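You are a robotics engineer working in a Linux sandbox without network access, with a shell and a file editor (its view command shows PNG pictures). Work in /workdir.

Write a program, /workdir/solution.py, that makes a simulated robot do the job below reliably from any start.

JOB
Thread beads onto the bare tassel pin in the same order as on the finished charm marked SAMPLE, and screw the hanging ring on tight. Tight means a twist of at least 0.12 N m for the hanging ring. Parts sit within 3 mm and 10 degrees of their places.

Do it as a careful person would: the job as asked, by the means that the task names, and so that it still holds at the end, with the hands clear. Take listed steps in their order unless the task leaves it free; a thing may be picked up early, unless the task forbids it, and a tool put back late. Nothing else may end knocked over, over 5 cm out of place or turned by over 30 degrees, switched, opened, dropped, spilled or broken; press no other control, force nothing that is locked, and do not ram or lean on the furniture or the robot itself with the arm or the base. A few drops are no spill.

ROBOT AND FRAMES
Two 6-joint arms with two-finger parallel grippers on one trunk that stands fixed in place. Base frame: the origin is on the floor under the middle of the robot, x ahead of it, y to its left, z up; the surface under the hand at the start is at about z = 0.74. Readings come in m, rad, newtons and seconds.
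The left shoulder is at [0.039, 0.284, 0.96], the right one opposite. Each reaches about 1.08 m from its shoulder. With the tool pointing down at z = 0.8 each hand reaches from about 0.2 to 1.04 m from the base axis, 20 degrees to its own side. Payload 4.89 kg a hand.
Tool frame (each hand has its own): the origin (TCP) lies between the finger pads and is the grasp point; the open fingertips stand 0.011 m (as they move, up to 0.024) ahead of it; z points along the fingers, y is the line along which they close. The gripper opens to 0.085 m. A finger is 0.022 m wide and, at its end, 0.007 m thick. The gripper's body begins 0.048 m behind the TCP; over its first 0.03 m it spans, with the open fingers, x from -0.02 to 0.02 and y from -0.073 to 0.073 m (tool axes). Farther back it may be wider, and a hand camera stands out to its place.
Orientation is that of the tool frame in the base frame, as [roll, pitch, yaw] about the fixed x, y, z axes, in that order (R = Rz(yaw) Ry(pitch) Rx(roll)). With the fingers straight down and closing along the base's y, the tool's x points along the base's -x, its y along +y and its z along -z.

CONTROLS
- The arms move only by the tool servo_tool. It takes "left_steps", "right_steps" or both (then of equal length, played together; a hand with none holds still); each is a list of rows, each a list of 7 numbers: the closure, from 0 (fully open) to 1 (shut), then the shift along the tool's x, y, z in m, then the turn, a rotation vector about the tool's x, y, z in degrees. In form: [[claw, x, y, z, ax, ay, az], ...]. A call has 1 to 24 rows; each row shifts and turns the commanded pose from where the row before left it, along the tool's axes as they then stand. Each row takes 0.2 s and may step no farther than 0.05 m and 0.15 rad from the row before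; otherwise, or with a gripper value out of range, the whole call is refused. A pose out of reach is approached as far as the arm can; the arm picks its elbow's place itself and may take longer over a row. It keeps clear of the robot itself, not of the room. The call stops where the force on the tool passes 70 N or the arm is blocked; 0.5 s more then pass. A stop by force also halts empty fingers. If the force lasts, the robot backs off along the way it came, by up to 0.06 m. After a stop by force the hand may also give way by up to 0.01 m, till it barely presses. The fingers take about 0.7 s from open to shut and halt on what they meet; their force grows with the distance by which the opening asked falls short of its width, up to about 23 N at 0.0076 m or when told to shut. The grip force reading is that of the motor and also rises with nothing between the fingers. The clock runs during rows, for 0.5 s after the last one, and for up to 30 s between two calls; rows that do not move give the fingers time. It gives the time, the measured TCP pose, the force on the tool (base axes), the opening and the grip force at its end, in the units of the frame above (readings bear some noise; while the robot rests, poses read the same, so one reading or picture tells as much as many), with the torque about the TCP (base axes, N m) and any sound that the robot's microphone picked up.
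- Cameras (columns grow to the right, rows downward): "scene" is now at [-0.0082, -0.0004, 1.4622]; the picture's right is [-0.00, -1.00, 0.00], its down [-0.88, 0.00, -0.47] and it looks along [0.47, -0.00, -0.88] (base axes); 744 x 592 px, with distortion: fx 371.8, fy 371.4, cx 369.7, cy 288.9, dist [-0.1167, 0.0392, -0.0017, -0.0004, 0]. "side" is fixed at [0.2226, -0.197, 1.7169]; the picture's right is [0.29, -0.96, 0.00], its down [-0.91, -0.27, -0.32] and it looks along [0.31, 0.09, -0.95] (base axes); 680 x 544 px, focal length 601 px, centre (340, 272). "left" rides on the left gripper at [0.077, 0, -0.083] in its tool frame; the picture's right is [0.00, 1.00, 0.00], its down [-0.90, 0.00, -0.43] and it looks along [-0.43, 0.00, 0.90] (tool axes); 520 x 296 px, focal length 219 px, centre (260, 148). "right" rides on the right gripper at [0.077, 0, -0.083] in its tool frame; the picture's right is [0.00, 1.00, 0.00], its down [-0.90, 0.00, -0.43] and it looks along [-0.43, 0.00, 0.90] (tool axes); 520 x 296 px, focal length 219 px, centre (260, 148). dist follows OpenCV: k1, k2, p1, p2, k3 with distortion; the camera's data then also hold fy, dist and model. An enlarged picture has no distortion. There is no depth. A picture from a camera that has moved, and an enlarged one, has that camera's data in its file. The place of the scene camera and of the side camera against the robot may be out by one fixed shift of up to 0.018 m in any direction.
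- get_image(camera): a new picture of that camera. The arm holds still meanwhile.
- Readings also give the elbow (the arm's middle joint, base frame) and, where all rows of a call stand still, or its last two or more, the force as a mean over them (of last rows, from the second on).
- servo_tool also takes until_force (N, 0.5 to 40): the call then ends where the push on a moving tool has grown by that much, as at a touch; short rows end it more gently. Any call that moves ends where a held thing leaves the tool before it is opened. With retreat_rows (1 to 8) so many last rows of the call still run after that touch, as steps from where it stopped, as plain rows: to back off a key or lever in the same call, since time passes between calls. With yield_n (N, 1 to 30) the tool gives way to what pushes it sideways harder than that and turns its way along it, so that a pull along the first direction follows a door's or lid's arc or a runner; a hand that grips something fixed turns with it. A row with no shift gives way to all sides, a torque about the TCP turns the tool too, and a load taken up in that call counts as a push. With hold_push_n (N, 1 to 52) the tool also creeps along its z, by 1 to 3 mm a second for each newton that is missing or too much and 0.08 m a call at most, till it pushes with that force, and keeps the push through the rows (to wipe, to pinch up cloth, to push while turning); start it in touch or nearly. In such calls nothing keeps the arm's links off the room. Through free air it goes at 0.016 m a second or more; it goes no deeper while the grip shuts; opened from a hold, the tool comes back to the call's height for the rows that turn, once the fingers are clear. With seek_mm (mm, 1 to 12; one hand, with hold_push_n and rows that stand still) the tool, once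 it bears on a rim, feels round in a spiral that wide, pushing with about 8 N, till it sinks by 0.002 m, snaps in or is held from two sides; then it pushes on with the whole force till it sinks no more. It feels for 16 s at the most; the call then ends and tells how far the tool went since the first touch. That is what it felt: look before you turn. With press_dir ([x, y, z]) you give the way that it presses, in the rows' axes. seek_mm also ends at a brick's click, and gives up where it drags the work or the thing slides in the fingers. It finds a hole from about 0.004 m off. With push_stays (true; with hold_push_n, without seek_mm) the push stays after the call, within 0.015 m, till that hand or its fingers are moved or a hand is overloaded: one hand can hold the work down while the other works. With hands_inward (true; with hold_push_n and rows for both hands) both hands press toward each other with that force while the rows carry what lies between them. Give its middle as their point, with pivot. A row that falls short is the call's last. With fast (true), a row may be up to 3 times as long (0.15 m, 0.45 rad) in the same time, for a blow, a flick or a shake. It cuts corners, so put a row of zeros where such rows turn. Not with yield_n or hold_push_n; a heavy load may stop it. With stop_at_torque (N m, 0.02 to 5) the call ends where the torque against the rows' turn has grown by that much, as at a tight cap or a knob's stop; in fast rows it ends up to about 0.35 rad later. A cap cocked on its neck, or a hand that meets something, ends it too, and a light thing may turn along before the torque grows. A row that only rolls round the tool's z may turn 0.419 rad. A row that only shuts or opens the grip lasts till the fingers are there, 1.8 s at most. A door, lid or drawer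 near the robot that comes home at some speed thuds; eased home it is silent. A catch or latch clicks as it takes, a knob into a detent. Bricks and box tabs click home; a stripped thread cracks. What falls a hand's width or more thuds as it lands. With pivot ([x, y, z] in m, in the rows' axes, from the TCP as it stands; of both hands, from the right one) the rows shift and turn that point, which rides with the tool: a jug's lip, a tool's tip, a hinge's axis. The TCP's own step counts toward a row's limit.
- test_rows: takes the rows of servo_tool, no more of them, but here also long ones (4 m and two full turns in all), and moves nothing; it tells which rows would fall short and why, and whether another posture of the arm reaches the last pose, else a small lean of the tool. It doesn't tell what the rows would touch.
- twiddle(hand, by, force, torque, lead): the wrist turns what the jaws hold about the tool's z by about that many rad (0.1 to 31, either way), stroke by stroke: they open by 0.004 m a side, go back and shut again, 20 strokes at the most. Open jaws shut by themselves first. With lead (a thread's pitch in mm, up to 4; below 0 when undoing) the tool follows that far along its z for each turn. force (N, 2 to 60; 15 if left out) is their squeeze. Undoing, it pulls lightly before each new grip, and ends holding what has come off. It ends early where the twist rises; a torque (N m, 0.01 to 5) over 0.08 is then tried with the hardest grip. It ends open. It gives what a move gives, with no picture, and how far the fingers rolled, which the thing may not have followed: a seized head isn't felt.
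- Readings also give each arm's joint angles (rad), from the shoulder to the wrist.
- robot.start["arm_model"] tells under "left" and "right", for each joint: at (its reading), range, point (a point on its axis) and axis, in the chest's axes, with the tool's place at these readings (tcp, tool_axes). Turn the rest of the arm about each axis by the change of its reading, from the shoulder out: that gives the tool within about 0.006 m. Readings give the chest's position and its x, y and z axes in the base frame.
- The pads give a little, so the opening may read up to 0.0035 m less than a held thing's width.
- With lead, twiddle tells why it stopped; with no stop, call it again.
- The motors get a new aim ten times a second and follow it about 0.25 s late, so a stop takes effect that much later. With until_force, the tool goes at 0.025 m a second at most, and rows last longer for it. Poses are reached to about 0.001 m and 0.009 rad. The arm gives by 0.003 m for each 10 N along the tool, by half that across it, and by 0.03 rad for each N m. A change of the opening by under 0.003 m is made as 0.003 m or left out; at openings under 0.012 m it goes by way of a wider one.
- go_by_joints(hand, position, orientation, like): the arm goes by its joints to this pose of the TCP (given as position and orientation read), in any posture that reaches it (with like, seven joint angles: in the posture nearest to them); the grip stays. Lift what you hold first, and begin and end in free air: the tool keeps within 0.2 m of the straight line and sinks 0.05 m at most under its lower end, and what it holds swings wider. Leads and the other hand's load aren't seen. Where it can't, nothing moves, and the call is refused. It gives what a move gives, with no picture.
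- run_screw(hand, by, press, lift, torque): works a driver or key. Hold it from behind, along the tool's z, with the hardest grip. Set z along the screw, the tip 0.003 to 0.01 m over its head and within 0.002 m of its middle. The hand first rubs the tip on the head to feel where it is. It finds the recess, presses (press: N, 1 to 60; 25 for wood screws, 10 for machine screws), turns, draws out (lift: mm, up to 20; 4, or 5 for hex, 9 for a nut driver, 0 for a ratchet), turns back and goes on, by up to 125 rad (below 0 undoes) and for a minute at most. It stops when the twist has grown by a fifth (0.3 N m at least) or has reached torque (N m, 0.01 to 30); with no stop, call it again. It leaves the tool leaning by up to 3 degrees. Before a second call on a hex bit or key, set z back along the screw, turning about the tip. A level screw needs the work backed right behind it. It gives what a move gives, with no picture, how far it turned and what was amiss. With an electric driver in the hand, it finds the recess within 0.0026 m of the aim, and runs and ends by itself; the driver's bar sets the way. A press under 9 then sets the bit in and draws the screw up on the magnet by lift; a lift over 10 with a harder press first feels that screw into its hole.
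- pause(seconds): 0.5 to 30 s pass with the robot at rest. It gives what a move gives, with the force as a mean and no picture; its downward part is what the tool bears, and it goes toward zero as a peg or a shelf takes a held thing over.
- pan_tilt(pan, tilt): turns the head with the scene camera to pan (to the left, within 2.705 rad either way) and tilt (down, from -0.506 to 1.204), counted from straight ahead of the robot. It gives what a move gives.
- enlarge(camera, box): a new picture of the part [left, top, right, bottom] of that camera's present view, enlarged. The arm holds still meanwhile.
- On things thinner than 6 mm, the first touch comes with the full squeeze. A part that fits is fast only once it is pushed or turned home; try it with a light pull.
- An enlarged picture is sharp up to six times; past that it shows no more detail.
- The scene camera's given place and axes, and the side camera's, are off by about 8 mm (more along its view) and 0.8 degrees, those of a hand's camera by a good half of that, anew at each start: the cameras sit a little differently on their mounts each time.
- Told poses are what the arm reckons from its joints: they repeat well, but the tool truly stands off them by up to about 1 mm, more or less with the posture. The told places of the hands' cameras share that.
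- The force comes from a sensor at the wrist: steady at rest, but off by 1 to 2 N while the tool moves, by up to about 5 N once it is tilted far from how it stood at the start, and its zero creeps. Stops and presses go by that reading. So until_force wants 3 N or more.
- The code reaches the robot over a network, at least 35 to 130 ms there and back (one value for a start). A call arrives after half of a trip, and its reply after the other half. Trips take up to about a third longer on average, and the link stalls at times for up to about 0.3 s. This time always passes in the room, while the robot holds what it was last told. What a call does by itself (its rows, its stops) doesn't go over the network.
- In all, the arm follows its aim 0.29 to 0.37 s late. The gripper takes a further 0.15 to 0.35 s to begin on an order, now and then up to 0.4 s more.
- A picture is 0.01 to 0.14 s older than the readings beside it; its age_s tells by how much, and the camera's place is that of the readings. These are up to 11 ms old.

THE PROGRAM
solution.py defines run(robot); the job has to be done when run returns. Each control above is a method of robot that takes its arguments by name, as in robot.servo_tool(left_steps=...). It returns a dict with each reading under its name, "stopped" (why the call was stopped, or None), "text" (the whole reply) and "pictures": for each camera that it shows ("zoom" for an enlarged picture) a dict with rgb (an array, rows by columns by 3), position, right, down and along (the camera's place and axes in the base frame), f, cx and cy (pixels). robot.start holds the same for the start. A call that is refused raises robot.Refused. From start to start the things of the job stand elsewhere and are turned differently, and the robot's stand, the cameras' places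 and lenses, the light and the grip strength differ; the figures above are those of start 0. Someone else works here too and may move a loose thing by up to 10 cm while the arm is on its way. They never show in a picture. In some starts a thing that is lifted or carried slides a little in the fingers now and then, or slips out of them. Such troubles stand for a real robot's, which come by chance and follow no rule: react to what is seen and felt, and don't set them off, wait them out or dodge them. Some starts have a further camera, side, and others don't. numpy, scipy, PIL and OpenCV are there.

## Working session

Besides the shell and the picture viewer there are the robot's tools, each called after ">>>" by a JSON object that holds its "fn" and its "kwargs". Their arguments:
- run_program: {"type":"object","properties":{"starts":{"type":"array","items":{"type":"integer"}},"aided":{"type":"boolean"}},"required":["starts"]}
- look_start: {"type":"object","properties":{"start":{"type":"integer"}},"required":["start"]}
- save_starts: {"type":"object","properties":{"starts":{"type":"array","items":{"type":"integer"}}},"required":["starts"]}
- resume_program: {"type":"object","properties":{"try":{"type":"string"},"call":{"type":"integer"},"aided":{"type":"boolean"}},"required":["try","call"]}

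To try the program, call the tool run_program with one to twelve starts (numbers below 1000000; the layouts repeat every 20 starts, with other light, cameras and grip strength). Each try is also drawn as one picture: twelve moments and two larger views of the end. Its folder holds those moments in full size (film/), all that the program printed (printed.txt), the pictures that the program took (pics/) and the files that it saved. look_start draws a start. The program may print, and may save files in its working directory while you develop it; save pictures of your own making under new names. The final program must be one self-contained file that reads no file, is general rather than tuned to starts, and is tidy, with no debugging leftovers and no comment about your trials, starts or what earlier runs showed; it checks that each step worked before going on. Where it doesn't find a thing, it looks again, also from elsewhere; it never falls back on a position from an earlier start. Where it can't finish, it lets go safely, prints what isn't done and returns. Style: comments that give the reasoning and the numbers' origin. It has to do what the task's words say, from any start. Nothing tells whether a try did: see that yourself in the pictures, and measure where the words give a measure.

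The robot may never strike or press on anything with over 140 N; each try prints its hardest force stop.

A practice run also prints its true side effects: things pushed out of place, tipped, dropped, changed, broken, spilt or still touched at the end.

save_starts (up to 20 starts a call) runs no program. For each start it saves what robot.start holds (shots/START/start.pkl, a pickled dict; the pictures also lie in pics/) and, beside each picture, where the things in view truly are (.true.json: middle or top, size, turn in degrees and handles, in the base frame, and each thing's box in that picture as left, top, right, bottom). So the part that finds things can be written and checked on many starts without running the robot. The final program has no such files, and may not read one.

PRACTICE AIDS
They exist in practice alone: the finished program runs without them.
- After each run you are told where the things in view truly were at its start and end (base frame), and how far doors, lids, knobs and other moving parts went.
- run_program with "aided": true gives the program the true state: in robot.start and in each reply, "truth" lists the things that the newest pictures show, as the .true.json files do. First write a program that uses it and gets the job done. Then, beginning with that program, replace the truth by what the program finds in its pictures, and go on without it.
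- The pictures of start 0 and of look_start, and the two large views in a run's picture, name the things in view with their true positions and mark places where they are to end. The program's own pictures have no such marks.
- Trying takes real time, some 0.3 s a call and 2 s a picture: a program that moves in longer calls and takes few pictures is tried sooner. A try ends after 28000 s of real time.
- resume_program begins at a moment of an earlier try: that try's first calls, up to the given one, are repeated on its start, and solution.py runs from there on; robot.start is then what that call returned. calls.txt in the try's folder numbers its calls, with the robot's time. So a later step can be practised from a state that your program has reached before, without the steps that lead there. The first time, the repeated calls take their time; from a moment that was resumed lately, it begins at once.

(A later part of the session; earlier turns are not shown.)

```bash
cd /workdir; cat dev/parts/45_find* dev/parts/50_scene*
```

```text
# ---------------------------------------------------------------- finding things in pictures

# How far a fit may move what stands flat on the desk: shifts in m, turns in rad.
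LEVEL = (0.01, 0.01, 1e-5, 1e-5, 1e-5, 0.1)
# Log ratios red/green and blue/green, as measured in pictures.
TASSEL, GREY = (0.8, -0.15), (0.0, 0.0)


def hunt(views, probes, places, yaws, count):
    """The count most likely poses of a fixture, by colour alone. Each probe is a shade, a
    point of the fixture, and +1 if the shade belongs there or -1 if it doesn't."""
    turns = turn(yaws[:, None] * Z)
    score = np.zeros((len(yaws), len(places)))
    for view in views:
        colour = tint(cv2.blur(view.rgb, (3, 3)))[..., :2]
        likeness = {shade: cv2.blur(np.exp(-np.square(length(colour - np.float32(shade)) / 0.25)), (5, 5))
                    for shade, _, _ in probes}
        shown = view.inside(view.project(places), -40)
        for shade, point, sign in probes if shown.any() else ():
            uv = view.project(places[shown] + (turns @ point)[:, None])
            score[:, shown] += sign * pick(likeness[shade], uv) * view.inside(uv)
    poses = []
    for _ in range(count):
        yaw, place = np.unravel_index(score.argmax(), score.shape)
        poses.append((places[place], turns[yaw]))
        score[:, length(places - places[place]) < 0.03] = -np.inf
    return poses


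def settle(view, outline, t, R, within, yaw=9):
    """Fit what stands flat on the desk, from a guess so many m and degrees off."""
    shifts = lattice(2.5 * length(t - view.eye) / view.f, within * X, within * Y)
    turns = turn(np.outer(np.arange(-yaw, yaw + 1, 3) * DEG, Z)) @ R
    guesses = [(search([view], outline, t, S, shifts), S) for S in turns]
    t, R = max(guesses, key=lambda pose: match([view], outline, *pose))
    return fit([view], outline, t, R, LEVEL, (3, 2, 2, 1.5))


def pad_outline(_eye):
    """The open finger pads in the tool frame: the light strip along the side that faces the
    camera, and the rim of the gripping face. Sizes in mm, fitted to close pictures."""
    edges = [[(x, y, -7), (x, y, -36)] for x, y in ((11, 0.3), (11, 1.9), (11, 7), (-11, 0.3))]
    edges += [[(11, 2.7, z), (11, 6.2, z)] for z in (-2.6, -37)] * 4    # short, so they count more
    edges += [[(-6, 0.3, 0.7), (6, 0.3, 0.7)], [(-9, 0.3, -37), (9, 0.3, -37)]]
    edges = np.array(edges) * MM + (0, OPEN / 2, fingertip(OPEN))
    return segments(np.r_[edges, edges * (1, -1, 1)], 1 * MM)


def stand_outline(eye):
    """The edges of a stand and its two tabs that its own boxes don't hide."""
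    edges = [edge for low, high in STAND for edge in box_edges(low, high, eye)]
    (_, _, _), (x, y, z) = TABS
    for side in (-1, 1):
        corners = np.array([(x, STAND[0, 1, 1], z), (x, y, z), (-x, y, z), (-x, STAND[0, 1, 1], z)]) * (1, side, 1)
        edges += list(zip(corners, corners[1:]))
    points, tangents = segments(edges, 4 * MM)
    probes = points[:, None] + unit(eye - points)[:, None] * np.arange(0.003, 0.16, 0.006)[:, None]
    hidden = nearest([Block(np.zeros(3), np.eye(3), low, high) for low, high in STAND], probes).min(1) == 0
    return points[~hidden], tangents[~hidden]


def board_outline(_eye):
    corners = BOARD[1] * [(1, 1, 1), (1, -1, 1), (-1, -1, 1), (-1, 1, 1), (1, 1, 1)]
    return segments(list(zip(corners, corners[1:])), 8 * MM)


# A stand shows the red tassel along its middle, and no red round that.
STAND_PROBES = [(TASSEL, height * Z + shift, -0.25 if shift.any() else 1)
                for height in (0.03, 0.045, 0.06, 0.075, FOOT) for shift in 0.022 * np.array([0 * X, X, -X, Y, -Y])]
# The board is grey just inside each edge and not outside.
BOARD_PROBES = [(GREY, turn(side * DEG * Z) @ (BOARD[1, 0] - 0.008 * sign, along, 0), sign)
                for side in range(0, 360, 90) for along in (-0.07, 0.07) for sign in (-1, 1)]


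def spots(view):
    """Places on the desk where something bead-sized differs from its surroundings, the clearest
    first. Asking that it differ in ten of twelve directions rules out the wood's grain and the
    board's edges and corners. The faintest bead, the black disc in glare, differs by 0.09."""
    cell = 2 * MM
    x, y = np.meshgrid(np.arange(0.1, 1.25, cell), np.arange(-0.9, 0.9, cell))
    places = np.dstack([x, y, np.full_like(x, DESK + 0.01)])
    shown = view.inside(view.project(places), 0)
    left, top, wide, high = cv2.boundingRect(shown.astype(np.uint8))
    if min(wide, high) < 10:
        return []
    places, shown = (array[top:top + high, left:left + wide] for array in (places, shown))
    colour = cv2.medianBlur(pick(tint(cv2.blur(view.rgb, (2, 2))), view.project(places)), 5)
    cells = np.dstack(np.meshgrid(range(wide), range(high)))
    around = 0.023 / cell * heading(np.arange(12) * 30 * DEG)[:, :2]
    contrast = np.sort([length(colour - pick(colour, cells + step)) for step in around], 0)[2]
    contrast = cv2.GaussianBlur(cv2.erode(contrast * shown, np.ones((3, 3))), (0, 0), 2)
    peak = (contrast > 0.07) & (contrast == cv2.dilate(contrast, np.ones((13, 13))))
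    return places[peak][np.argsort(-contrast[peak])]


def ground_light(view):
    return np.median(tint(view.rgb[::4, ::4])[..., 2])


def thing_tint(view, thing):
    """The tint of a thing's darker third, since glare can bleach a whole flat face."""
    rim = silhouette(thing.kind.cloud, (view.eye - thing.t) @ thing.R, 32)[0] @ thing.R.T
    points = thing.t + np.multiply.outer(np.arange(0.4, 0.96, 0.05), rim).reshape(-1, 3)
    pixels = tint(pick(view.rgb, view.project(points)))
    darker = pixels[np.argsort(pixels[:, 2])[len(pixels) // 20:len(pixels) * 7 // 20]]
    return np.median(darker, 0) - ground_light(view) * Z


def evidence(view, outline, t, R):
    """Clear edges count for a pose and missing ones against it. A mean would favour poses
    that show little but their silhouette."""
    return (view.agreement(*view.trace(outline, t, R)[1:]) - 0.3).sum()


def resting_turns(kind):
    """The orientations in which a thing may rest: upright, lying, or leaning on the board's edge."""
    def turned(R, step, end):
        return turn(np.outer(range(0, end, step), DEG * Z)) @ R

    if kind is RING:    # it lies on its cap's rim and its loop's end
        return turned(np.eye(3), 15, 180), turned(turn(104 * DEG * Y) @ turn(90 * DEG * Z), 10, 360)
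    return [np.eye(3)], turned(turn(90 * DEG * Y), 15, 180), turned(turn(20 * DEG * Y), 45, 360)


def locate(view, kind, place, floor):
    """The best pose for a thing of this kind with its middle near a place, and its match."""
    def worth(pose):
        return evidence(view, kind.outline, *pose[:2]) + 3 * (pose[1][2, 2] > 0.99)     # most stand upright

    def guess(R):
        leaning = 0.5 < R[2, 2] < 0.99
        height = (DESK if leaning else floor) - (kind.cloud @ R.T)[:, 2].min()
        middle = Thing(kind, np.zeros(3), R).middle
        return search([view], kind.outline, view.at_height(view.project(place), height + middle[2]) - middle, R, shifts), R

    shifts = lattice(3 * length(place - view.eye) / view.f, kind.width / 2 * X, kind.width / 2 * Y)
    fits = []
    for turns in resting_turns(kind):
        for t, R in sorted(map(guess, turns), key=worth)[-2:]:
            tilt = 1e-3 if R[2, 2] > 0.99 else 0.1
            fits.append(fit([view], kind.outline, t, R, (0.003, 0.003, 0.0005, tilt, tilt, 0.2), (5, 3, 2, 1.5, 1.5)))
    t, R, score = max(fits, key=worth)
    return Thing(kind, t, R), score


def identify(view, place, floor, kinds=(*KINDS, RING)):
    """The thing near a place in a close picture, by shape and colour together, or None.
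    True fits are worth 0.5 to 0.95; fits to the wood's grain stay under 0.35."""
    patch = tint(pick(view.rgb, view.project(place + lattice(2 * MM, 0.01 * X, 0.01 * Y))))
    best, most = None, 0.42
    for kind in kinds:
        patch[:, 2] = kind.colour[2]
        if np.percentile(kind.unlike(patch), 10) < 1.5:     # enough of its hue to be worth a fit
            thing, score = locate(view, kind, place, floor)
            miss = kind.unlike(thing_tint(view, thing))
            if miss < 2.5 and score - 0.2 * miss > most:
                best, most = thing, score - 0.2 * miss
    return best


def find_held(view, held, gap, way):
    """Where a thing sits between the pads, and its match; all in the tool frame. The pads centre
    it, but it may have turned about the line of closing and slid along them. One picture tells
    too little of the distance, so it has to be told which way it can have slid."""
    def outline(eye):
        points, tangents = held.kind.outline(eye)
        keep = np.abs(points @ held.R[1]) < gap / 2 - 0.8 * MM     # the pads hide its sides
        return points[keep], tangents[keep]

    def worth(guess):
        """Most of the time nothing has moved."""
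        return (evidence(view, outline, *guess[:2]) - 0.3 * length(guess[0] - t) / MM
                - 0.1 * angle(R.T @ guess[1]) / DEG)

    way = unit(way * (1, 0, 1))
    frame = np.stack([np.cross(Y, way), Y, way], 1)
    view, t, R = view.within(np.zeros(3), frame), held.t * (1, 0, 1) @ frame, frame.T @ held.R
    shifts = lattice(0.4 * MM, 0.4 * MM * Y, 10 * MM * Z)
    guesses = [(search([view], outline, t, S, shifts), S) for S in turn(np.outer(range(-48, 49, 4), DEG * Y)) @ R]
    fits = [fit([view], outline, *guess, (1e-5, 0.0005, 0.002, 0.05, 0.05, 0.05), (3, 2, 1.5, 1.5))
            for guess in sorted(guesses, key=worth)[-3:] + [(t, R)]]
    t, R, score = max(fits, key=worth)
    return Thing(held.kind, frame @ t, frame @ R), score


def rod_outline(low, high, eye):
    """Both sides of the 3 mm pin, between two heights counted from its tip."""
    side = 1.5 * MM * unit(np.cross(Z, eye))
    return segments([(sign * side + low * Z, sign * side + high * Z) for sign in (-1, 1)], 0.6 * MM)


def pin_outline(bare, eye):
    """The top of the pin: so much bare rod, which ends in a cone 3 mm long."""
    cone = np.vstack([circle(0.6 * MM, 0, 16)[0], circle(1.5 * MM, -3 * MM, 16)[0]])
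    points, tangents = silhouette(cone, eye, 24)
    keep = points[:, :2] @ unit(eye[:2]) < 0.3 * MM     # the near side lies against the rod
    return join((points[keep], tangents[keep]), rod_outline(-min(bare, 0.012), -3 * MM, eye))


def find_tip(view, guess, bare, within):
    """The pin's tip near a guess, and its match. Its height is known, its lean is not. Brass on
    wood makes a faint cone, so it also counts that the rod's sides go no farther."""
    outline, upright = partial(pin_outline, bare), np.eye(3)
    shifts = lattice(1.5 * length(guess - view.eye) / view.f, within * X, within * Y)
    beyond = matches([view], partial(rod_outline, 0, 0.007), guess, upright, shifts)
    worth = matches([view], outline, guess, upright, shifts) - 0.7 * np.maximum(beyond, 0)
    t = guess + shifts[np.argmax(worth - 0.25 * (length(shifts) / within) ** 2)]
    t, _, score = fit([view], outline, t, upright, (0.0005, 0.0005, 1e-5, 0.02, 0.02, 1e-5), (2, 1.5, 1.5))
    return t, score


def flank_outline(kind, eye):
    """The lower part of a bead's silhouette, which the bead above it leaves free."""
    points, tangents = silhouette(kind.cloud, eye, 64)
    keep = points[:, 2] < 0.3 * kind.height
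    return points[keep], tangents[keep]


def read_stack(view, foot):
    """The beads on a pin from the bottom up, in a picture from the side. Each is the kind whose
    flanks and colour fit best on top of those before it. The ring or the bare pin ends it."""
    stack, light = [], ground_light(view)
    facing = bearing(view.eye - foot)
    shifts = lattice(0.4 * MM, 2 * MM * heading(facing + np.pi / 2), 2 * MM * Z)
    front = heading(facing + np.arange(-50, 51, 10) * DEG)
    while foot[2] < DESK + TIP - 0.012:    # the last 8 mm are for the ring
        options = []
        for kind in KINDS:
            outline = partial(flank_outline, kind)
            t = search([view], outline, foot + kind.height / 2 * Z, np.eye(3), shifts)
            skin = t + 0.48 * kind.width * front + np.outer((-0.2, 0, 0.2), kind.height * Z)[:, None]
            colour = np.median(tint(pick(view.rgb, view.project(skin))), (0, 1)) - light * Z
            options.append((match([view], outline, t, np.eye(3)) - 0.2 * kind.unlike(colour), kind, t))
        worth, kind, t = max(options, key=lambda option: option[0])
        if worth < 0.25:
            break
        stack.append(kind)
        # The height is reckoned from the beads' sizes, so that errors don't add up.
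        foot = np.r_[t[:2], foot[2] + kind.height]
    return stack


# ---------------------------------------------------------------- looking round

class Scene:
    """What is known of the workplace, and the looks and free moves that find it out."""

    PARK = np.array([0, -0.45, 1.35, 0.2, 0, 0])    # a posture high up and drawn back, facing the desk

    def __init__(self, robot):
        self.arms = [Arm(robot, name) for name in ("left", "right")]
        self.ground = [DESK_TOP]    # what things lie on, which the fingertips may come close to
        self.walls = list(TRUNK)
        self.stands, self.tabs = [], []
        self.charms = []            # what stands on them: the sample, then the pin with its beads
        self.things = []            # loose beads and the ring
        self.lost = None            # where one of them last went missing
        self.pin = self.sample = self.board = None      # poses
        self.cells = self.unseen = None                 # places on the free desk; which are to search

    @property
    def fixtures(self):
        return self.walls + self.stands + self.charms

    def obstacles(self, but=None):
        """Everything that stands on the ground."""
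        return self.fixtures + [block for thing in self.things if thing is not but for block in thing.blocks()]

    def floor(self, place):
        """The height of the ground at a place."""
        on_board = self.board and (np.abs((place - self.board[0]) @ self.board[1])[:2] < BOARD[1, :2]).all()
        return DESK + (BOARD[1, 2] if on_board else 0)

    def other(self, arm):
        return self.arms[arm is self.arms[0]]

    def move(self, arm, pose):
        """Take an arm to a pose through free air. Tells whether there was a way."""
        path = arm.route(self.ground + self.obstacles() + self.other(arm).blocks(), pose)
        if path is None or not arm.able(path):
            return False
        arm.follow(path)
        return True

    def parked(self, arm):
        return length(arm.p - arm.skeleton(self.PARK)[0]) < 0.01

    def park(self, arm, change=0):
        if np.any(change) or not self.parked(arm):
            if not self.move(arm, arm.skeleton(self.PARK + change)[:2]):
                raise Trouble(f"the {arm.name} arm has no clear way back")

    def go(self, arm, pose):
        """The same as move, after the other arm has made room."""
        self.park(self.other(arm))
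        return self.move(arm, pose)

    def look(self, target, distance, toward):
        """Bring a hand's camera to see a point, and give that arm; None if neither can."""
        blocks = self.ground + self.obstacles()
        options = [option for arm in self.arms
                   for option in arm.vantages(blocks + self.other(arm).blocks(self.PARK), target, distance, toward)]
        options.sort(key=lambda option: option[0] + 0.5 * self.parked(option[1]))
        clear = (option for option in options if in_sight(self.stands + self.charms, option[3], target))
        return next((arm for _, arm, pose, _ in islice(clear, 12) if self.go(arm, pose)), None)

    def explore(self):
        """Calibrate the cameras and find the stands from high up, where nothing is in the way.
        What fails is tried again with the arms swung and the hands tipped."""
        views, stands = [], []
        for swung, tipped in ((0, 0), (0, 0.4), (0.4, 0.3), (-0.4, 0.3), (0, -0.3)):
            for arm in self.arms:
                self.park(arm, np.array([swung, 0, 0, tipped, 0, 0]))
            for arm in self.arms:
                if arm.mount is not CAMERA or arm.calibrate():
                    halves = CAMERA[0] + GAZE + np.outer((-0.58, 0.58), Y)
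                    views += [arm.view(arm.p + arm.R @ half, 2) for half in halves]
            if len(stands) < 2:
                self.add_stands(views, stands)
            if len(stands) == 2 and all(arm.mount is not CAMERA for arm in self.arms):
                self.set_stands(*(pose for _, pose in sorted(stands, key=lambda stand: stand[0])))
                return views
        raise Trouble("the stands were not found, or a camera could not be calibrated")

    def add_stands(self, views, stands):
        """Follow up red tassels by close-ups, till there are two stands: (card's lightness, pose)."""
        x, y = grid(np.arange(0.25, 1.15, 0.004), np.arange(-0.8, 0.8, 0.004))
        for t, R in hunt(views, STAND_PROBES, np.c_[x, y, np.full_like(x, DESK)], np.zeros(1), 8):
            for arm in self.arms:
                if len(stands) == 2 or any(length(t - pose[0]) < 0.08 for _, pose in stands):
                    break
                view = arm.view(t + 0.06 * Z, 6)
                place, S, score = settle(view, stand_outline, t, R, 0.02, 90)
                if score > 0.42:    # stands match 0.4 to 0.7, other things under 0.35
                    S = S if dot(S[:, 0], place) > 0 else S @ turn(np.pi * Z)
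                    card = place + (LABEL.mean(0) * (1, 1, 0.7) + lattice(2 * MM, 0.008 * X, 0.035 * Y)) @ S.T
                    light = np.percentile(tint(pick(view.rgb, view.project(card)))[:, 2], 80)
                    stands.append((light - ground_light(view), (place, S)))

    def set_stands(self, pin, sample):
        """Note the stands, and with them the room. The sample's is the one with the white card."""
        self.pin, self.sample = pin, sample
        self.walls = TRUNK + [Block(*pin, low, high, 5 * MM) for low, high in ROOM]
        self.stands = stand_blocks(*pin) + stand_blocks(*sample) + [Block(*sample, *LABEL)]
        self.charms = [Block.rod(sample[0] + FOOT * Z, sample[0] + 0.255 * Z, 0.014),
                       Block.rod(pin[0] + FOOT * Z, pin[0] + TIP * Z, 2 * MM)]
        self.tabs = [Block(*pose, *box, 1 * MM) for pose in (pin, sample) for box in (TABS, SCREWS)]
        self.ground = [DESK_TOP] + self.tabs
        x, y = grid(*(np.arange(low + 0.012, high, 0.01) for low, high in FREE.T))
        cells = pin[0] + np.c_[x, y, np.full_like(x, 0.01)] @ pin[1].T
        self.cells = cells[self.open_ground(cells)]
        self.unseen = np.ones(len(self.cells), bool)

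    def open_ground(self, places):
        """Whether a loose thing could lie at these places."""
        flat = ((places - self.pin[0]) @ self.pin[1])[..., :2]
        inside = ((flat > FREE[0] + 0.01) & (flat < FREE[1] - 0.012)).all(-1)
        return inside & (nearest(self.stands + self.tabs, places - 0.008 * Z) > 0.004)

    def fronts(self, stand):
        """Look at what is on a stand, from the front and then from either side: the arm each time."""
        for side in (0, -0.7, 0.7, -1.5, 1.5):
            arm = self.look(stand[0] + stand[1] @ (-0.03, 0, 0.18), 0.3, stand[1] @ (-1, side, 0.7))
            if arm:
                yield arm

    def refit(self, arm, stand):
        """A stand's pose as an arm sees it from close by, or None."""
        t, R, score = settle(arm.view(stand[0] + 0.06 * Z, 2.5), stand_outline, *stand, 0.01)
        return (t, R) if score > 0.35 else None

    def find_board(self, views):
        """Find the bead board, since what lies on it stands higher and its edge is in the way."""
        while True:
            t, R = hunt(views, BOARD_PROBES, self.cells[::2] - 0.01 * Z, np.arange(0, 90, 6) * DEG, 1)[0]
            arm = self.look(t, 0.42, Z)
            if arm:
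                t, R, score = settle(arm.view(t, 1.8), board_outline, t, R, 0.02)
                if score > 0.55:
                    self.board = t, R
                    self.ground.append(Block(t, R, *BOARD + [(-MM, -MM, 0), (MM, MM, 0)]))
                    self.forget()
                    self.scan(arm, t, 1.8)
                    return
            if not self.unseen.any():
                return
            views = views + self.search(Z)

    def scan(self, arm, target, zoom):
        """Bring the list of loose things up to date from a picture, with a close-up of each change."""
        view = arm.view(target, zoom)

        def shows(places):
            """Seen from more than 45 degrees aside, a bead no longer makes a compact spot."""
            return (view.inside(view.project(places), 12) & (unit(view.eye - places)[..., 2] > 0.7)
                    & in_sight(self.fixtures, view.eye, places) & arm.sees((places - arm.p) @ arm.R))

        def spot(thing):
            return view.at_height(view.project(thing.middle), DESK + 0.01)

        places = [place for place in spots(view) if self.open_ground(place) and shows(place)]
        for thing in list(self.things):
            if shows(thing.middle) and all(length(place - spot(thing)) > 0.012 for place in places):
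                self.examine(arm, thing.middle)
        for place in places:
            if all(length(place - spot(thing)) > 0.016 for thing in self.things):
                self.examine(arm, place)
        self.unseen &= ~shows(self.cells)
        return view

    def examine(self, arm, place):
        """Note what a close-up shows at a place, and give it. A thing found well off that place
        is believed only if it is found again."""
        for _ in range(2):
            self.remove(place)
            view = arm.close_up(place)
            thing = identify(view, place, self.floor(place))
            if thing is None or length(view.project(thing.middle) - view.project(place)) < 30:  # 7 mm
                break
            place = thing.middle
        if thing:
            self.remove(thing.middle)
            self.things.append(thing)
        return thing

    def remove(self, place):
        self.things = [thing for thing in self.things if length((thing.middle - place)[:2]) > 0.012]

    def doubt(self, place):
        """Something went missing near a place, so the search starts over from there."""
        self.lost, self.unseen[:] = place * (1, 1, 0) + DESK * Z, True

    def forget(self):
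        self.things, self.unseen[:] = [], True

    def search(self, toward):
        """Scan the part of the desk with the most unseen ground, the more so near a loss."""
        cells = self.cells[self.unseen]
        some = cells[::1 + len(cells) // 300]
        gain = (length(some[:, None] - cells) < 0.14).sum(1) * 1.0
        if self.lost is not None:
            gain /= 1 + (length(some - self.lost) / 0.15) ** 2
        target = some[gain.argmax()]
        self.unseen &= length(self.cells - target) > 0.03
        arm = self.look(target, 0.42, toward)
        return [self.scan(arm, target, 2)] if arm else []

    def find(self, kind):
        """The things of a kind. If none is known, the desk is searched from above, and then
        all over again from other sides."""
        for x, y in ((0, 0), (-0.5, 0), (0, -0.5), (0, 0.5)):
            while self.unseen.any() and not any(thing.kind is kind for thing in self.things):
                self.search(self.pin[1] @ (x, y, 1))
            found = [thing for thing in self.things if thing.kind is kind]
            if found:
                return found
            self.forget()
        raise Hopeless(f"no {kind.name} was found on the desk")
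```

```bash
cd /workdir; cat dev/parts/60_grips* 
```

```text
# ---------------------------------------------------------------- choosing a grip

APPROACH = 0.045    # the fingers stop this far before a thing for a last look
TOUCH = 4           # N that count as a touch; the moving sensor is off by up to 2 N


@dataclass(eq=False)
class Grip:
    """A way to take a thing."""
    thing: Thing
    arm: Arm
    p: np.ndarray
    R: np.ndarray
    way: np.ndarray     # the direction from which the hand comes
    width: float        # of the thing where the pads meet it
    opening: float      # of the fingers before that
    cost: float

    def before(self, distance=APPROACH):
        return self.p + distance * self.way, self.R

    def like(self, other):
        return (self.arm is other.arm and length(self.before()[0] - other.before()[0]) < 0.018
                and angle(self.R.T @ other.R) < 22 * DEG)


def pinches(thing):
    """Where fingers that close level can take a thing: a point, the width there, the best yaw
    of the line of closing, and by how many degrees that may be off."""
    kind, (_, flat, axis) = thing.kind, thing.R.T
    upright, across = abs(axis[2]) > 0.99, bearing(axis) + np.pi / 2
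    if kind is RING:    # by the cap with the loop's flat along the pads, or lying by the loop's rim
        return [(thing.t, kind.width, bearing(flat), 15) if upright else (thing.t + kind.RISE * axis, kind.SPAN, across, 5)]
    if upright:
        return [(thing.t, kind.width, 0, 90)]
    if abs(axis[2]) > 0.5:
        return [(thing.t, kind.width, across, 15)]
    return [(thing.t, kind.width, across, 5), (thing.t, kind.height, bearing(axis), 5)]


def placings(point, width, opening, yaw, pitch, ground):
    """Tool poses for closing on a point, and how far that lies inside the pads' edges.

    The tool may lean about the line of closing. It goes as deep as the ground lets it, which
    for a leaning tool and a flat bead leaves just the pads' lower corner."""
    y = heading(yaw)
    z = turn(pitch[:, None] * y) @ -Z
    R = np.stack([np.cross(y, z), y, z], -1)
    aside, depth = grid(np.array([0, -3, 3, -6, 6, -8, 8]) * MM, np.array([8, 6, 4.9, 4.2, 3.4, 3, 2.5, 2]) * MM)
    p = point - np.c_[aside, 0 * aside, fingertip(width) - depth] @ R.swapaxes(1, 2)
    out = np.array([width, opening, opening + 15 * MM]) / 2
    tips = np.stack(grid(np.linspace(-0.011, 0.011, 9), np.r_[out, -out], [fingertip(width)]), -1) @ R.swapaxes(1, 2)
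    clear = np.stack([nearest(ground, p[:, [i]] + tips).min(1) for i in range(len(depth))], 1) > 0.9 * MM
    hold = clear * (np.minimum(depth, 0.011 - np.abs(aside)) - 0.01 * np.abs(aside))
    best, some = hold.argmax(1), clear.any(1)
    return p[np.arange(len(p)), best][some], R[some], hold.max(1)[some]


def grips(scene, arm, thing, step, spread):
    """The grips that an arm can make on a thing, every step degrees, with the fingers opened by
    spread more than its width. The hand comes along its fingers, or from straight above if that
    leaves more room.

    Each term of their cost is about 1 where it starts to matter: little room, a lean, a slight
    hold, a camera that would see the thing edge-on and so misjudge where it is over the pin,
    and a long way."""
    obstacles = scene.obstacles(but=thing)
    for point, width, best, slack in pinches(thing):
        off, pitch = grid(np.arange(0, 360, step), np.arange(-60, 61, step * 2 / 3) * DEG)
        keep = np.abs((off + 90) % 180 - 90) <= slack
        p, R, hold = placings(point, width, width + spread, best + off[keep] * DEG, pitch[keep], scene.ground)
        along, above = (np.min([arm.room(obstacles, p + distance * way, R, width + spread)
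                                for distance in np.linspace(0, APPROACH, 4)], 0) for way in (-R[..., 2], Z))
        upward = (along < 0.012) & (above > along)
        room, way = np.where(upward, above, along), np.where(upward[:, None], Z, -R[..., 2])
        able = (room > 2 * MM) & (arm.room(scene.ground, p, R, width) > 0.5 * MM)
        lean = np.arccos(np.clip(-R[:, 2, 2], -1, 1))
        sight = np.arccos(np.abs(unit(p + R @ CAMERA[0] - thing.t) @ thing.R[:, 2]))
        cost = (np.maximum(0.012 - room, 0) / 0.004 + lean / (20 * DEG) + np.maximum(0.004 - hold, 0) / 0.002
                + np.maximum(sight - 55 * DEG, 0) / (10 * DEG) + 0.4 * arm.travel(p, R) + 0.4 * scene.parked(arm))
        for i in np.flatnonzero(able):
            yield Grip(thing, arm, p[i], R[i], way[i], width, width + spread, cost[i])


def in_hand(thing, p, R):
    """A thing in the frame of a tool pose. A bead may go on either way up, so the end that
    faces the camera is called its top."""
    t, S = (thing.t - p) @ R, R.T @ thing.R
    if thing.kind is not RING and dot(S[:, 2], CAMERA[0] - t) < 0:
        S = S @ turn(np.pi * X)
    return Thing(thing.kind, t, S)


def all_round(R):
    """An orientation turned about the vertical, clockwise in steps of 15 degrees."""
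    return turn(np.outer(np.arange(0, 360, 15) * DEG, -Z)) @ R


def uprights(held):
    """The tool orientations that hold a thing upright."""
    return all_round(turn(np.pi * Y) @ swing(held.R[:, 2], -Z))
```

```bash
cd /workdir; cat dev/parts/70_job*
```

```text
# ---------------------------------------------------------------- the job

HOVER = 0.028       # a bead this far over the tip doesn't hide it from the camera
SEAT = 3.4 * MM     # the ring comes to rest on the thread this far below the tip
PITCH = 1 * MM      # of the thread
TIGHT = 0.2         # N m aimed at: well over the 0.12 asked for, and the sensor's noise is 0.01


class Job:
    def __init__(self, robot):
        self.scene = Scene(robot)
        self.mishaps = Trouble, robot.Refused
        self.order = None       # the sample's beads from the bottom up
        self.count = 0          # how many of them are on the pin
        self.tip = None         # the pin's tip; the pin is loose in its socket, so it wanders
        self.loop = None        # the yaw of the ring's flat side, once the ring is on the pin
        self.sunk = 0           # how far it has been screwed down
        self.tight = False
        self.failed = []        # grips that did not work

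    # ------------------------------------------------------------ the whole

    def do(self):
        """Look round, then take one step after another. After a mishap the hands are emptied
        and the job goes on from wherever it then stands."""
        views = self.scene.explore()
        self.study_pin()
        self.study_sample()
        self.scene.find_board(views)
        tries = Counter()
        while self.undone():
            tries[len(self.undone())] += 1
            if max(tries.values()) > 10:
                raise Hopeless("ten tries at one step have failed")
            try:
                self.let_go()
                if self.count < len(self.order):
                    self.thread_bead()
                elif self.loop is None:
                    self.seat_ring()
                else:
                    self.screw()
            except Hopeless:
                raise
            except self.mishaps as mishap:
                print(f"Trying again: {mishap}.")

    def undone(self):
        if self.order is None:
            return ["reading the sample", "threading the beads", "screwing on the ring"]
        return ([f"threading the {kind.name} bead" for kind in self.order[self.count:]]
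                + ["putting the ring on"] * (self.loop is None) + ["screwing the ring tight"] * (not self.tight))

    # ------------------------------------------------------------ the stands

    def study_pin(self):
        scene = self.scene
        for arm in scene.fronts(scene.pin):
            pose = scene.refit(arm, scene.pin)
            if pose:
                self.tip, score = find_tip(arm.close_up(pose[0] + TIP * Z), pose[0] + TIP * Z, TIP - FOOT, 0.006)
                if score > 0.5:
                    return scene.set_stands(pose, scene.sample)
        raise Trouble("the bare pin was not found on its stand")

    def readings(self, stand):
        """The beads on a stand, as read from one side after another, with its pose as seen."""
        for arm in self.scene.fronts(stand):
            pose = self.scene.refit(arm, stand)
            if pose:
                yield read_stack(arm.view(pose[0] + 0.18 * Z, 2.5), pose[0] + FOOT * Z), pose

    def study_sample(self):
        """Read the order. It is believed when two sides agree and the beads fill the pin."""
        earlier = []
        for stack, pose in self.readings(self.scene.sample):
            if stack in earlier and FOOT + sum(kind.height for kind in stack) > TIP - 0.012:
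                self.order = stack
                print("The sample, from the bottom:", ", ".join(kind.name for kind in stack))
                return self.scene.set_stands(self.scene.pin, pose)
            earlier.append(stack)
        raise Trouble("the sample could not be read")

    def recount(self):
        """Read the pin from the side. A reading that differs from the count needs a second one."""
        earlier = [self.order[:self.count]]
        for stack, _ in self.readings(self.scene.pin):
            if stack in earlier and stack == self.order[:len(stack)]:
                return self.set_count(len(stack))
            earlier.append(stack)
        raise Hopeless("the beads on the pin do not match the sample")

    @property
    def top(self):
        """The height on which the next bead comes to rest."""
        return DESK + FOOT + sum(kind.height for kind in self.order[:self.count])

    def set_count(self, count):
        """Note how many beads are on the pin, and shape that obstacle to suit."""
        self.count, foot = count, np.r_[self.tip[:2], DESK + FOOT]
        charm = [Block.rod(foot, self.tip, 2 * MM)]
        for kind in self.order[:count]:
            charm.append(Block(foot, np.eye(3), (-kind.width / 2, -kind.width / 2, 0),
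                               (kind.width / 2, kind.width / 2, kind.height)))
            foot = foot + kind.height * Z
        if self.loop is not None:
            charm += Thing(RING, self.tip + (RING.height / 2 - SEAT) * Z, np.eye(3)).blocks()
        self.scene.charms[1:] = charm

    # ------------------------------------------------------------ picking up

    def pin_turns(self, arm, held, opening):
        """The orientations in which an arm can put a held thing on the pin, the best first."""
        if abs(held.R[1, 2]) > 0.5:     # the pads cover its hole
            return []
        R, scene = uprights(held), self.scene
        p = self.tip + held.kind.height / 2 * Z - R @ held.t
        blocks = scene.walls + scene.stands + scene.charms[:1]
        room = np.min([arm.room(blocks, p + rise * Z, R, opening) for rise in (-0.01, HOVER)], 0)
        cost = arm.travel(p, R) + np.maximum(0.04 - room, 0) / 0.01
        return [R[i] for i in np.argsort(cost) if room[i] > 0.01]

    def plans(self, things, arms, like=None):
        """Grips on one of some things, the best first. Where room is short, a finer search with
        narrower fingers follows. Last come grips that don't lead to the pin; they serve to move
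        the thing to a better place."""
        detours, counts = [], {}

        def ways_on(grip):
            held = in_hand(grip.thing, grip.p, grip.R)
            key = grip.arm, *held.t.round(3), *held.R[:, 2].round(2)    # many grips hold it alike
            if key not in counts:
                counts[key] = len(self.pin_turns(grip.arm, held, grip.opening))
            return counts[key]

        def cost(grip):
            """With few ways onto the pin, a slight slide in the fingers would leave none."""
            return grip.cost + 0.6 * max(8 - ways_on(grip), 0) + 2 * sum(map(grip.like, self.failed))

        for step, spread in ((15, 12 * MM), (5, 7 * MM)):
            options = sorted((grip for thing in things for arm in arms for grip in grips(self.scene, arm, thing, step, spread)
                              if like is None or grip.like(like)), key=cost)
            yield from filter(ways_on, options)
            detours += [grip for grip in options if not ways_on(grip)]
        yield from detours

    def reach_for(self, kind):
        """Bring an open hand just before a thing of a kind, and settle the grip by a close look.
        The thing may have been moved meanwhile, and so may its neighbours."""
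        scene = self.scene
        things = scene.find(kind)
        for _ in range(3):
            for plan in islice(self.plans(things, scene.arms), 30):
                plan.arm.fingers(plan.opening)
                if scene.go(plan.arm, plan.before()):
                    break
            else:
                scene.forget()
                raise Trouble(f"the {kind.name} can't be reached")
            place = plan.thing.middle
            scene.scan(plan.arm, place, 1)
            seen = scene.examine(plan.arm, place)
            if not seen or seen.kind is not kind:
                self.failed.append(plan)    # so that the next look comes from another side
                scene.doubt(place)
                raise Trouble(f"the {kind.name} was not seen where it had been")
            things = [seen]
            for grip in self.plans(things, [plan.arm], plan):
                return grip
        raise Trouble(f"no steady grip was found for the {kind.name}")

    def pick_up(self, kind):
        """Lift a thing of a kind, and give the arm that holds it."""
        grip = self.reach_for(kind)
        arm = grip.arm
        arm.fingers(grip.opening)
        arm.straight(*grip.before())
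        if not arm.straight(*grip.before(0.008), step=0.005, until_force=TOUCH):
            arm.straight(*grip.before(0), step=0.002, until_force=TOUCH)
        there = length(arm.p - grip.p) < 0.0025
        if there:
            arm.fingers(0)
            arm.held, arm.grip = in_hand(grip.thing, *arm.pose), grip
        # The pads give, so the gap reads up to 3.5 mm less than the width.
        if not (there and -0.004 < arm.gap - grip.width < 0.002 and self.inspect(arm, np.cross(arm.R[:, 1], Z))):
            self.failed.append(grip)
            arm.held = None
            arm.fingers(grip.opening)
            arm.straight(*grip.before(), step=0.01)
            raise Trouble(f"the fingers {'got no proper hold of' if there else 'touched something before'} the {kind.name}")
        self.scene.things.remove(grip.thing)
        arm.straight(*grip.before(), step=0.008)
        return arm

    @staticmethod
    def inspect(arm, way):
        """See where the held thing sits in the fingers, given the way in which it may have slid.
        Tells whether it was made out; true fits match 0.5 or better."""
        view = arm.view(arm.p + arm.R @ arm.held.middle, 2 if arm.held.kind is RING else 3)
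        held, score = find_held(view.within(*arm.pose), arm.held, arm.gap, way @ arm.R)
        if score > 0.4:
            arm.held = held
        return score > 0.4

    # ------------------------------------------------------------ putting down

    def let_go(self):
        """Empty the hands after a mishap. What slipped out over the pin may have fallen onto it."""
        for arm in self.scene.arms:
            if not arm.held:
                continue
            held, at_pin = arm.held, length((arm.p + arm.R @ arm.held.t - self.tip)[:2]) < 0.012
            arm.fingers(0)
            if arm.gap < (6 if at_pin else 2) * MM:     # they have shut on the pin or on nothing
                arm.held = None
                arm.fingers(arm.grip.opening)
                self.scene.doubt(arm.p)
            if at_pin:
                arm.straight(arm.p + max(HOVER + self.entered(arm, held), 0) * Z, step=0.01)
            if arm.held:
                self.failed.append(arm.grip)
                self.set_down(arm)
            elif at_pin and held.kind is RING:
                self.loop = bearing(arm.R @ held.R[:, 1])    # the fingers will feel whether it is there
                self.set_count(self.count)
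            elif at_pin:
                self.recount()

    def set_down(self, arm):
        """Put the held thing on free desk before the pin: upright, or else as it was found."""
        scene, held, opening = self.scene, arm.held, arm.grip.opening
        free = nearest(scene.obstacles() + scene.ground[1:], scene.cells)
        cost = length(scene.cells - scene.pin[0] + 0.12 * scene.pin[1][:, 0]) + 10 * np.maximum(0.05 - free, 0)
        for R in (uprights(held), all_round(arm.grip.R)):
            height = 2 * MM - (held.kind.cloud @ (R[0] @ held.R)[2]).min()
            for place in scene.cells[np.argsort(cost + 0.1 * scene.unseen)[:300:8]]:
                p = np.r_[place[:2], DESK + height] - R @ held.t
                able = (arm.room(scene.obstacles(), p, R, opening, held) > 0.015) & (arm.room(scene.ground, p, R) > 0)
                best = np.argmin(np.where(able, arm.travel(p, R), np.inf))
                if not able[best] or not scene.go(arm, (p[best] + 0.07 * Z, R[best])):
                    continue
                scene.scan(arm, place, 1)
                if arm.room(scene.obstacles(), p, R, opening, held)[best] > 0.015:
                    arm.straight(p[best] - 0.006 * Z, step=0.002, until_force=TOUCH)
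                    scene.things.append(Thing(held.kind, arm.p + arm.R @ held.t, arm.R @ held.R))
                    arm.held = None
                    arm.fingers(opening)
                    return arm.straight(arm.p + APPROACH * Z, step=0.01)
        raise Hopeless(f"there is no place to put down the {held.kind.name}")

    # ------------------------------------------------------------ threading

    def sight_pin(self, arm, attempt):
        """Carry the held thing over the pin, or as far beside it as it takes to see the tip at a
        slant. The same camera then measures both, so that its own errors cancel. Each attempt
        comes from another side. Tells whether the tip was seen."""
        shifts = lattice(0.01, 0.08 * X, 0.08 * Y)
        shifts = shifts[np.argsort(length(shifts))]
        turns = self.pin_turns(arm, arm.held, arm.grip.opening)[::3]
        for R in turns[attempt:] + turns[:attempt]:
            p = self.tip + (HOVER + arm.held.kind.height / 2) * Z + shifts - R @ arm.held.t
            good = arm.sees((self.tip - p) @ R) & (unit(p + R @ CAMERA[0] - self.tip)[:, 2] < np.cos(20 * DEG))
            if good.any() and self.scene.go(arm, (p[good.argmax()], R)):
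                tip, score = find_tip(arm.view(self.tip, 5), self.tip, self.tip[2] - self.top, 0.006)
                if score > 0.4:
                    self.tip = tip
                    self.set_count(self.count)
                    return True
        return False

    def over_tip(self, arm, height):
        """The pose that holds the thing upright with its underside at a height over the tip."""
        R = swing(arm.R @ arm.held.R[:, 2], Z) @ arm.R
        return self.tip + (height + arm.held.kind.height / 2) * Z - R @ arm.held.t, R

    def line_up(self, arm):
        """Hold the thing over the tip. It may slide in the fingers at any time, so the last word
        goes to a picture taken there. Tells whether that agreed with what was thought."""
        for _ in range(4):
            before = arm.held
            if not self.scene.move(arm, self.over_tip(arm, 0.014)) or not self.inspect(arm, Z):
                return False
            if length(arm.held.t - before.t) < 1 * MM and arm.held.R[:, 2] @ before.R[:, 2] > np.cos(4 * DEG):
                return True
        return False

    def entered(self, arm, held):
        """How far a held thing's underside is below the tip."""
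        return self.tip[2] - (arm.p + arm.R @ held.t)[2] + held.kind.height / 2

    def put_on(self, arm, enough):
        """Lower the held thing by 8 mm over the tip, or till it meets something. If that comes
        before it has gone on far enough, lift it and measure afresh."""
        for attempt in range(4):
            if not (self.sight_pin(arm, attempt) and self.line_up(arm)):
                continue
            arm.straight(*self.over_tip(arm, -0.008), step=0.0015, until_force=TOUCH)
            entered = self.entered(arm, arm.held)
            if entered > enough:
                return
            # The picture told the ray on which the thing lies; the touch tells where on that ray.
            ray = arm.held.t - arm.mount[0]
            if (arm.R @ unit(ray))[2] < -0.5:
                arm.held.t = arm.held.t + ray / (arm.R @ ray)[2] * np.clip(entered, -0.006, 0.006)
            arm.straight(arm.p + HOVER * Z, step=0.01)
        raise Trouble(f"the {arm.held.kind.name} could not be put over the tip as it was held")

    def release(self, arm):
        """Leave the held thing on the pin, and rise clear of it."""
        above = arm.p + (0.035 + self.entered(arm, arm.held)) * Z
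        arm.held = None
        arm.fingers(arm.grip.opening)
        arm.straight(above, step=0.015)

    def thread_bead(self):
        """Put on the next bead, and lead it down as far as the hand can go before letting it slide."""
        scene, kind, before = self.scene, self.order[self.count], self.count
        arm = self.pick_up(kind)
        self.put_on(arm, 0.005)
        down = arm.p - np.outer(np.arange(0, self.tip[2] - self.top - self.entered(arm, arm.held) - MM, MM), Z)
        turns = np.broadcast_to(arm.R, (len(down), 3, 3))
        room = np.min([arm.room(scene.obstacles(), down, turns, gap) for gap in (arm.gap, arm.grip.opening)], 0)
        clear = np.r_[room[1:] > 1.5 * MM, False].argmin()
        if clear:
            arm.straight(down[clear], step=0.005, until_force=TOUCH)
        self.release(arm)

        place = np.r_[self.tip[:2], self.top + kind.height / 2]
        seen = identify(arm.close_up(place), place, self.top, [kind])
        self.set_count(before + 1)
        if not seen or length(seen.t - place) > 0.004:
            self.recount()
        if self.count <= before:
            scene.doubt(self.tip)
            raise Trouble(f"the {kind.name} did not stay on the pin")

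    # ------------------------------------------------------------ the ring

    def seat_ring(self):
        """Check the beads once more, and set the ring on the tip, where it stays by itself."""
        self.recount()
        if self.count == len(self.order):
            arm = self.pick_up(RING)
            self.put_on(arm, SEAT / 2)
            self.loop = bearing(arm.R @ arm.held.R[:, 1])
            self.release(arm)
            self.set_count(self.count)

    def screw(self):
        """Turn the ring home by half turns. It is held by the flat of its loop, as its cap would
        slip at 0.12 N m; the fingertips reach 7 mm below the loop's middle."""
        opening, thread = RING.SPAN + 12 * MM, self.tip[2] - SEAT - self.top
        hub = self.tip + (RING.height / 2 - SEAT + RING.RISE - 7 * MM + fingertip(2 * RING.WIRE)) * Z
        arm, start = self.screw_start(hub, opening)

        def roll():
            """The hand's clockwise turn from the start, from -45 to 315 degrees."""
            return (bearing(start[:, 1]) - bearing(arm.R[:, 1]) + np.pi / 4) % (2 * np.pi) - np.pi / 4

        def spin(goal, place, **options):
            """Turn the hand about the vertical to a roll, on its way to a place."""
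            share = np.linspace(0, 1, 60)[:, None]
            path = arm.p + share * (place - arm.p), turn(share * (roll() - goal) * Z) @ arm.R
            return arm.follow(path, spin=0.135, **options)

        def twist(goal, **options):
            """Turn the ring and follow its thread. The hand's place is not corrected while it
            holds what is fixed, as that would build up a push."""
            before = roll()
            stopped = spin(goal, arm.p - (goal - before) / (2 * np.pi) * PITCH * Z, **options)
            self.loop = bearing(arm.R[:, 1])
            self.sunk += (roll() - before) / (2 * np.pi) * PITCH
            return stopped

        spin((bearing(start[:, 1]) - self.loop) % np.pi, arm.p)
        try:
            if arm.straight(hub - min(self.sunk, thread) * Z, step=0.004, until_force=TOUCH):
                raise Trouble("the fingers touched something before the ring's loop")
            while True:
                zero = arm.torque[2]
                arm.fingers(0)
                if arm.gap < RING.WIRE:
                    self.loop, self.sunk = None, 0
                    self.scene.doubt(self.tip)
                    raise Trouble("the ring is not on the pin")
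                # The stop comes late, so it is set low and the rest is done by small steps.
                if twist(max(np.pi, roll() + 5 * DEG), stop_at_torque=0.06):
                    while roll() < 215 * DEG and arm.torque[2] - zero < TIGHT:
                        twist(roll() + 3 * DEG)
                if arm.torque[2] - zero >= TIGHT or self.sunk > 2 * thread:
                    break
                arm.fingers(opening)
                spin(roll() - np.pi, hub - min(self.sunk, thread) * Z)
            print(f"The ring took {self.sunk / PITCH:.1f} turns, and a twist of {arm.torque[2] - zero:.2f} N m.")
            if not 0.6 * thread < self.sunk < 2 * thread:
                raise Hopeless("the ring has not come down tight on the beads")
            self.tight = True
        finally:
            arm.fingers(opening)
            arm.straight(arm.p + APPROACH * Z, step=0.01)

    def screw_start(self, hub, opening):
        """Bring a hand over the ring, pointing down and free to turn on by 225 degrees. Gives the
        arm and its orientation."""
        scene, R = self.scene, all_round(turn(np.pi * Y))
        for arm in sorted(scene.arms, key=scene.parked):
            blocks = scene.walls + scene.stands + scene.charms[:1]
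            room = np.min([arm.room(blocks, np.tile(hub + rise * Z, (len(R), 1)), R, opening) for rise in (0, APPROACH)], 0)
            room = np.min([np.roll(room, -steps) for steps in range(16)], 0)
            for best in np.argsort(arm.travel(hub, R) - 100 * np.minimum(room, 0.03)):
                if room[best] > 0.005:
                    arm.fingers(opening)
                    if scene.go(arm, (hub + APPROACH * Z, R[best])):
                        return arm, R[best]
        raise Trouble("neither hand can turn the ring")


def run(robot):
    job = Job(robot)
    for step in (job.do, job.let_go, *(partial(job.scene.park, arm) for arm in job.scene.arms)):
        try:
            step()
        except job.mishaps as mishap:
            print(f"Stopped: {mishap}.")
    print("Not done: " + "; ".join(job.undone()) + "." if job.undone() else "Done.")
```

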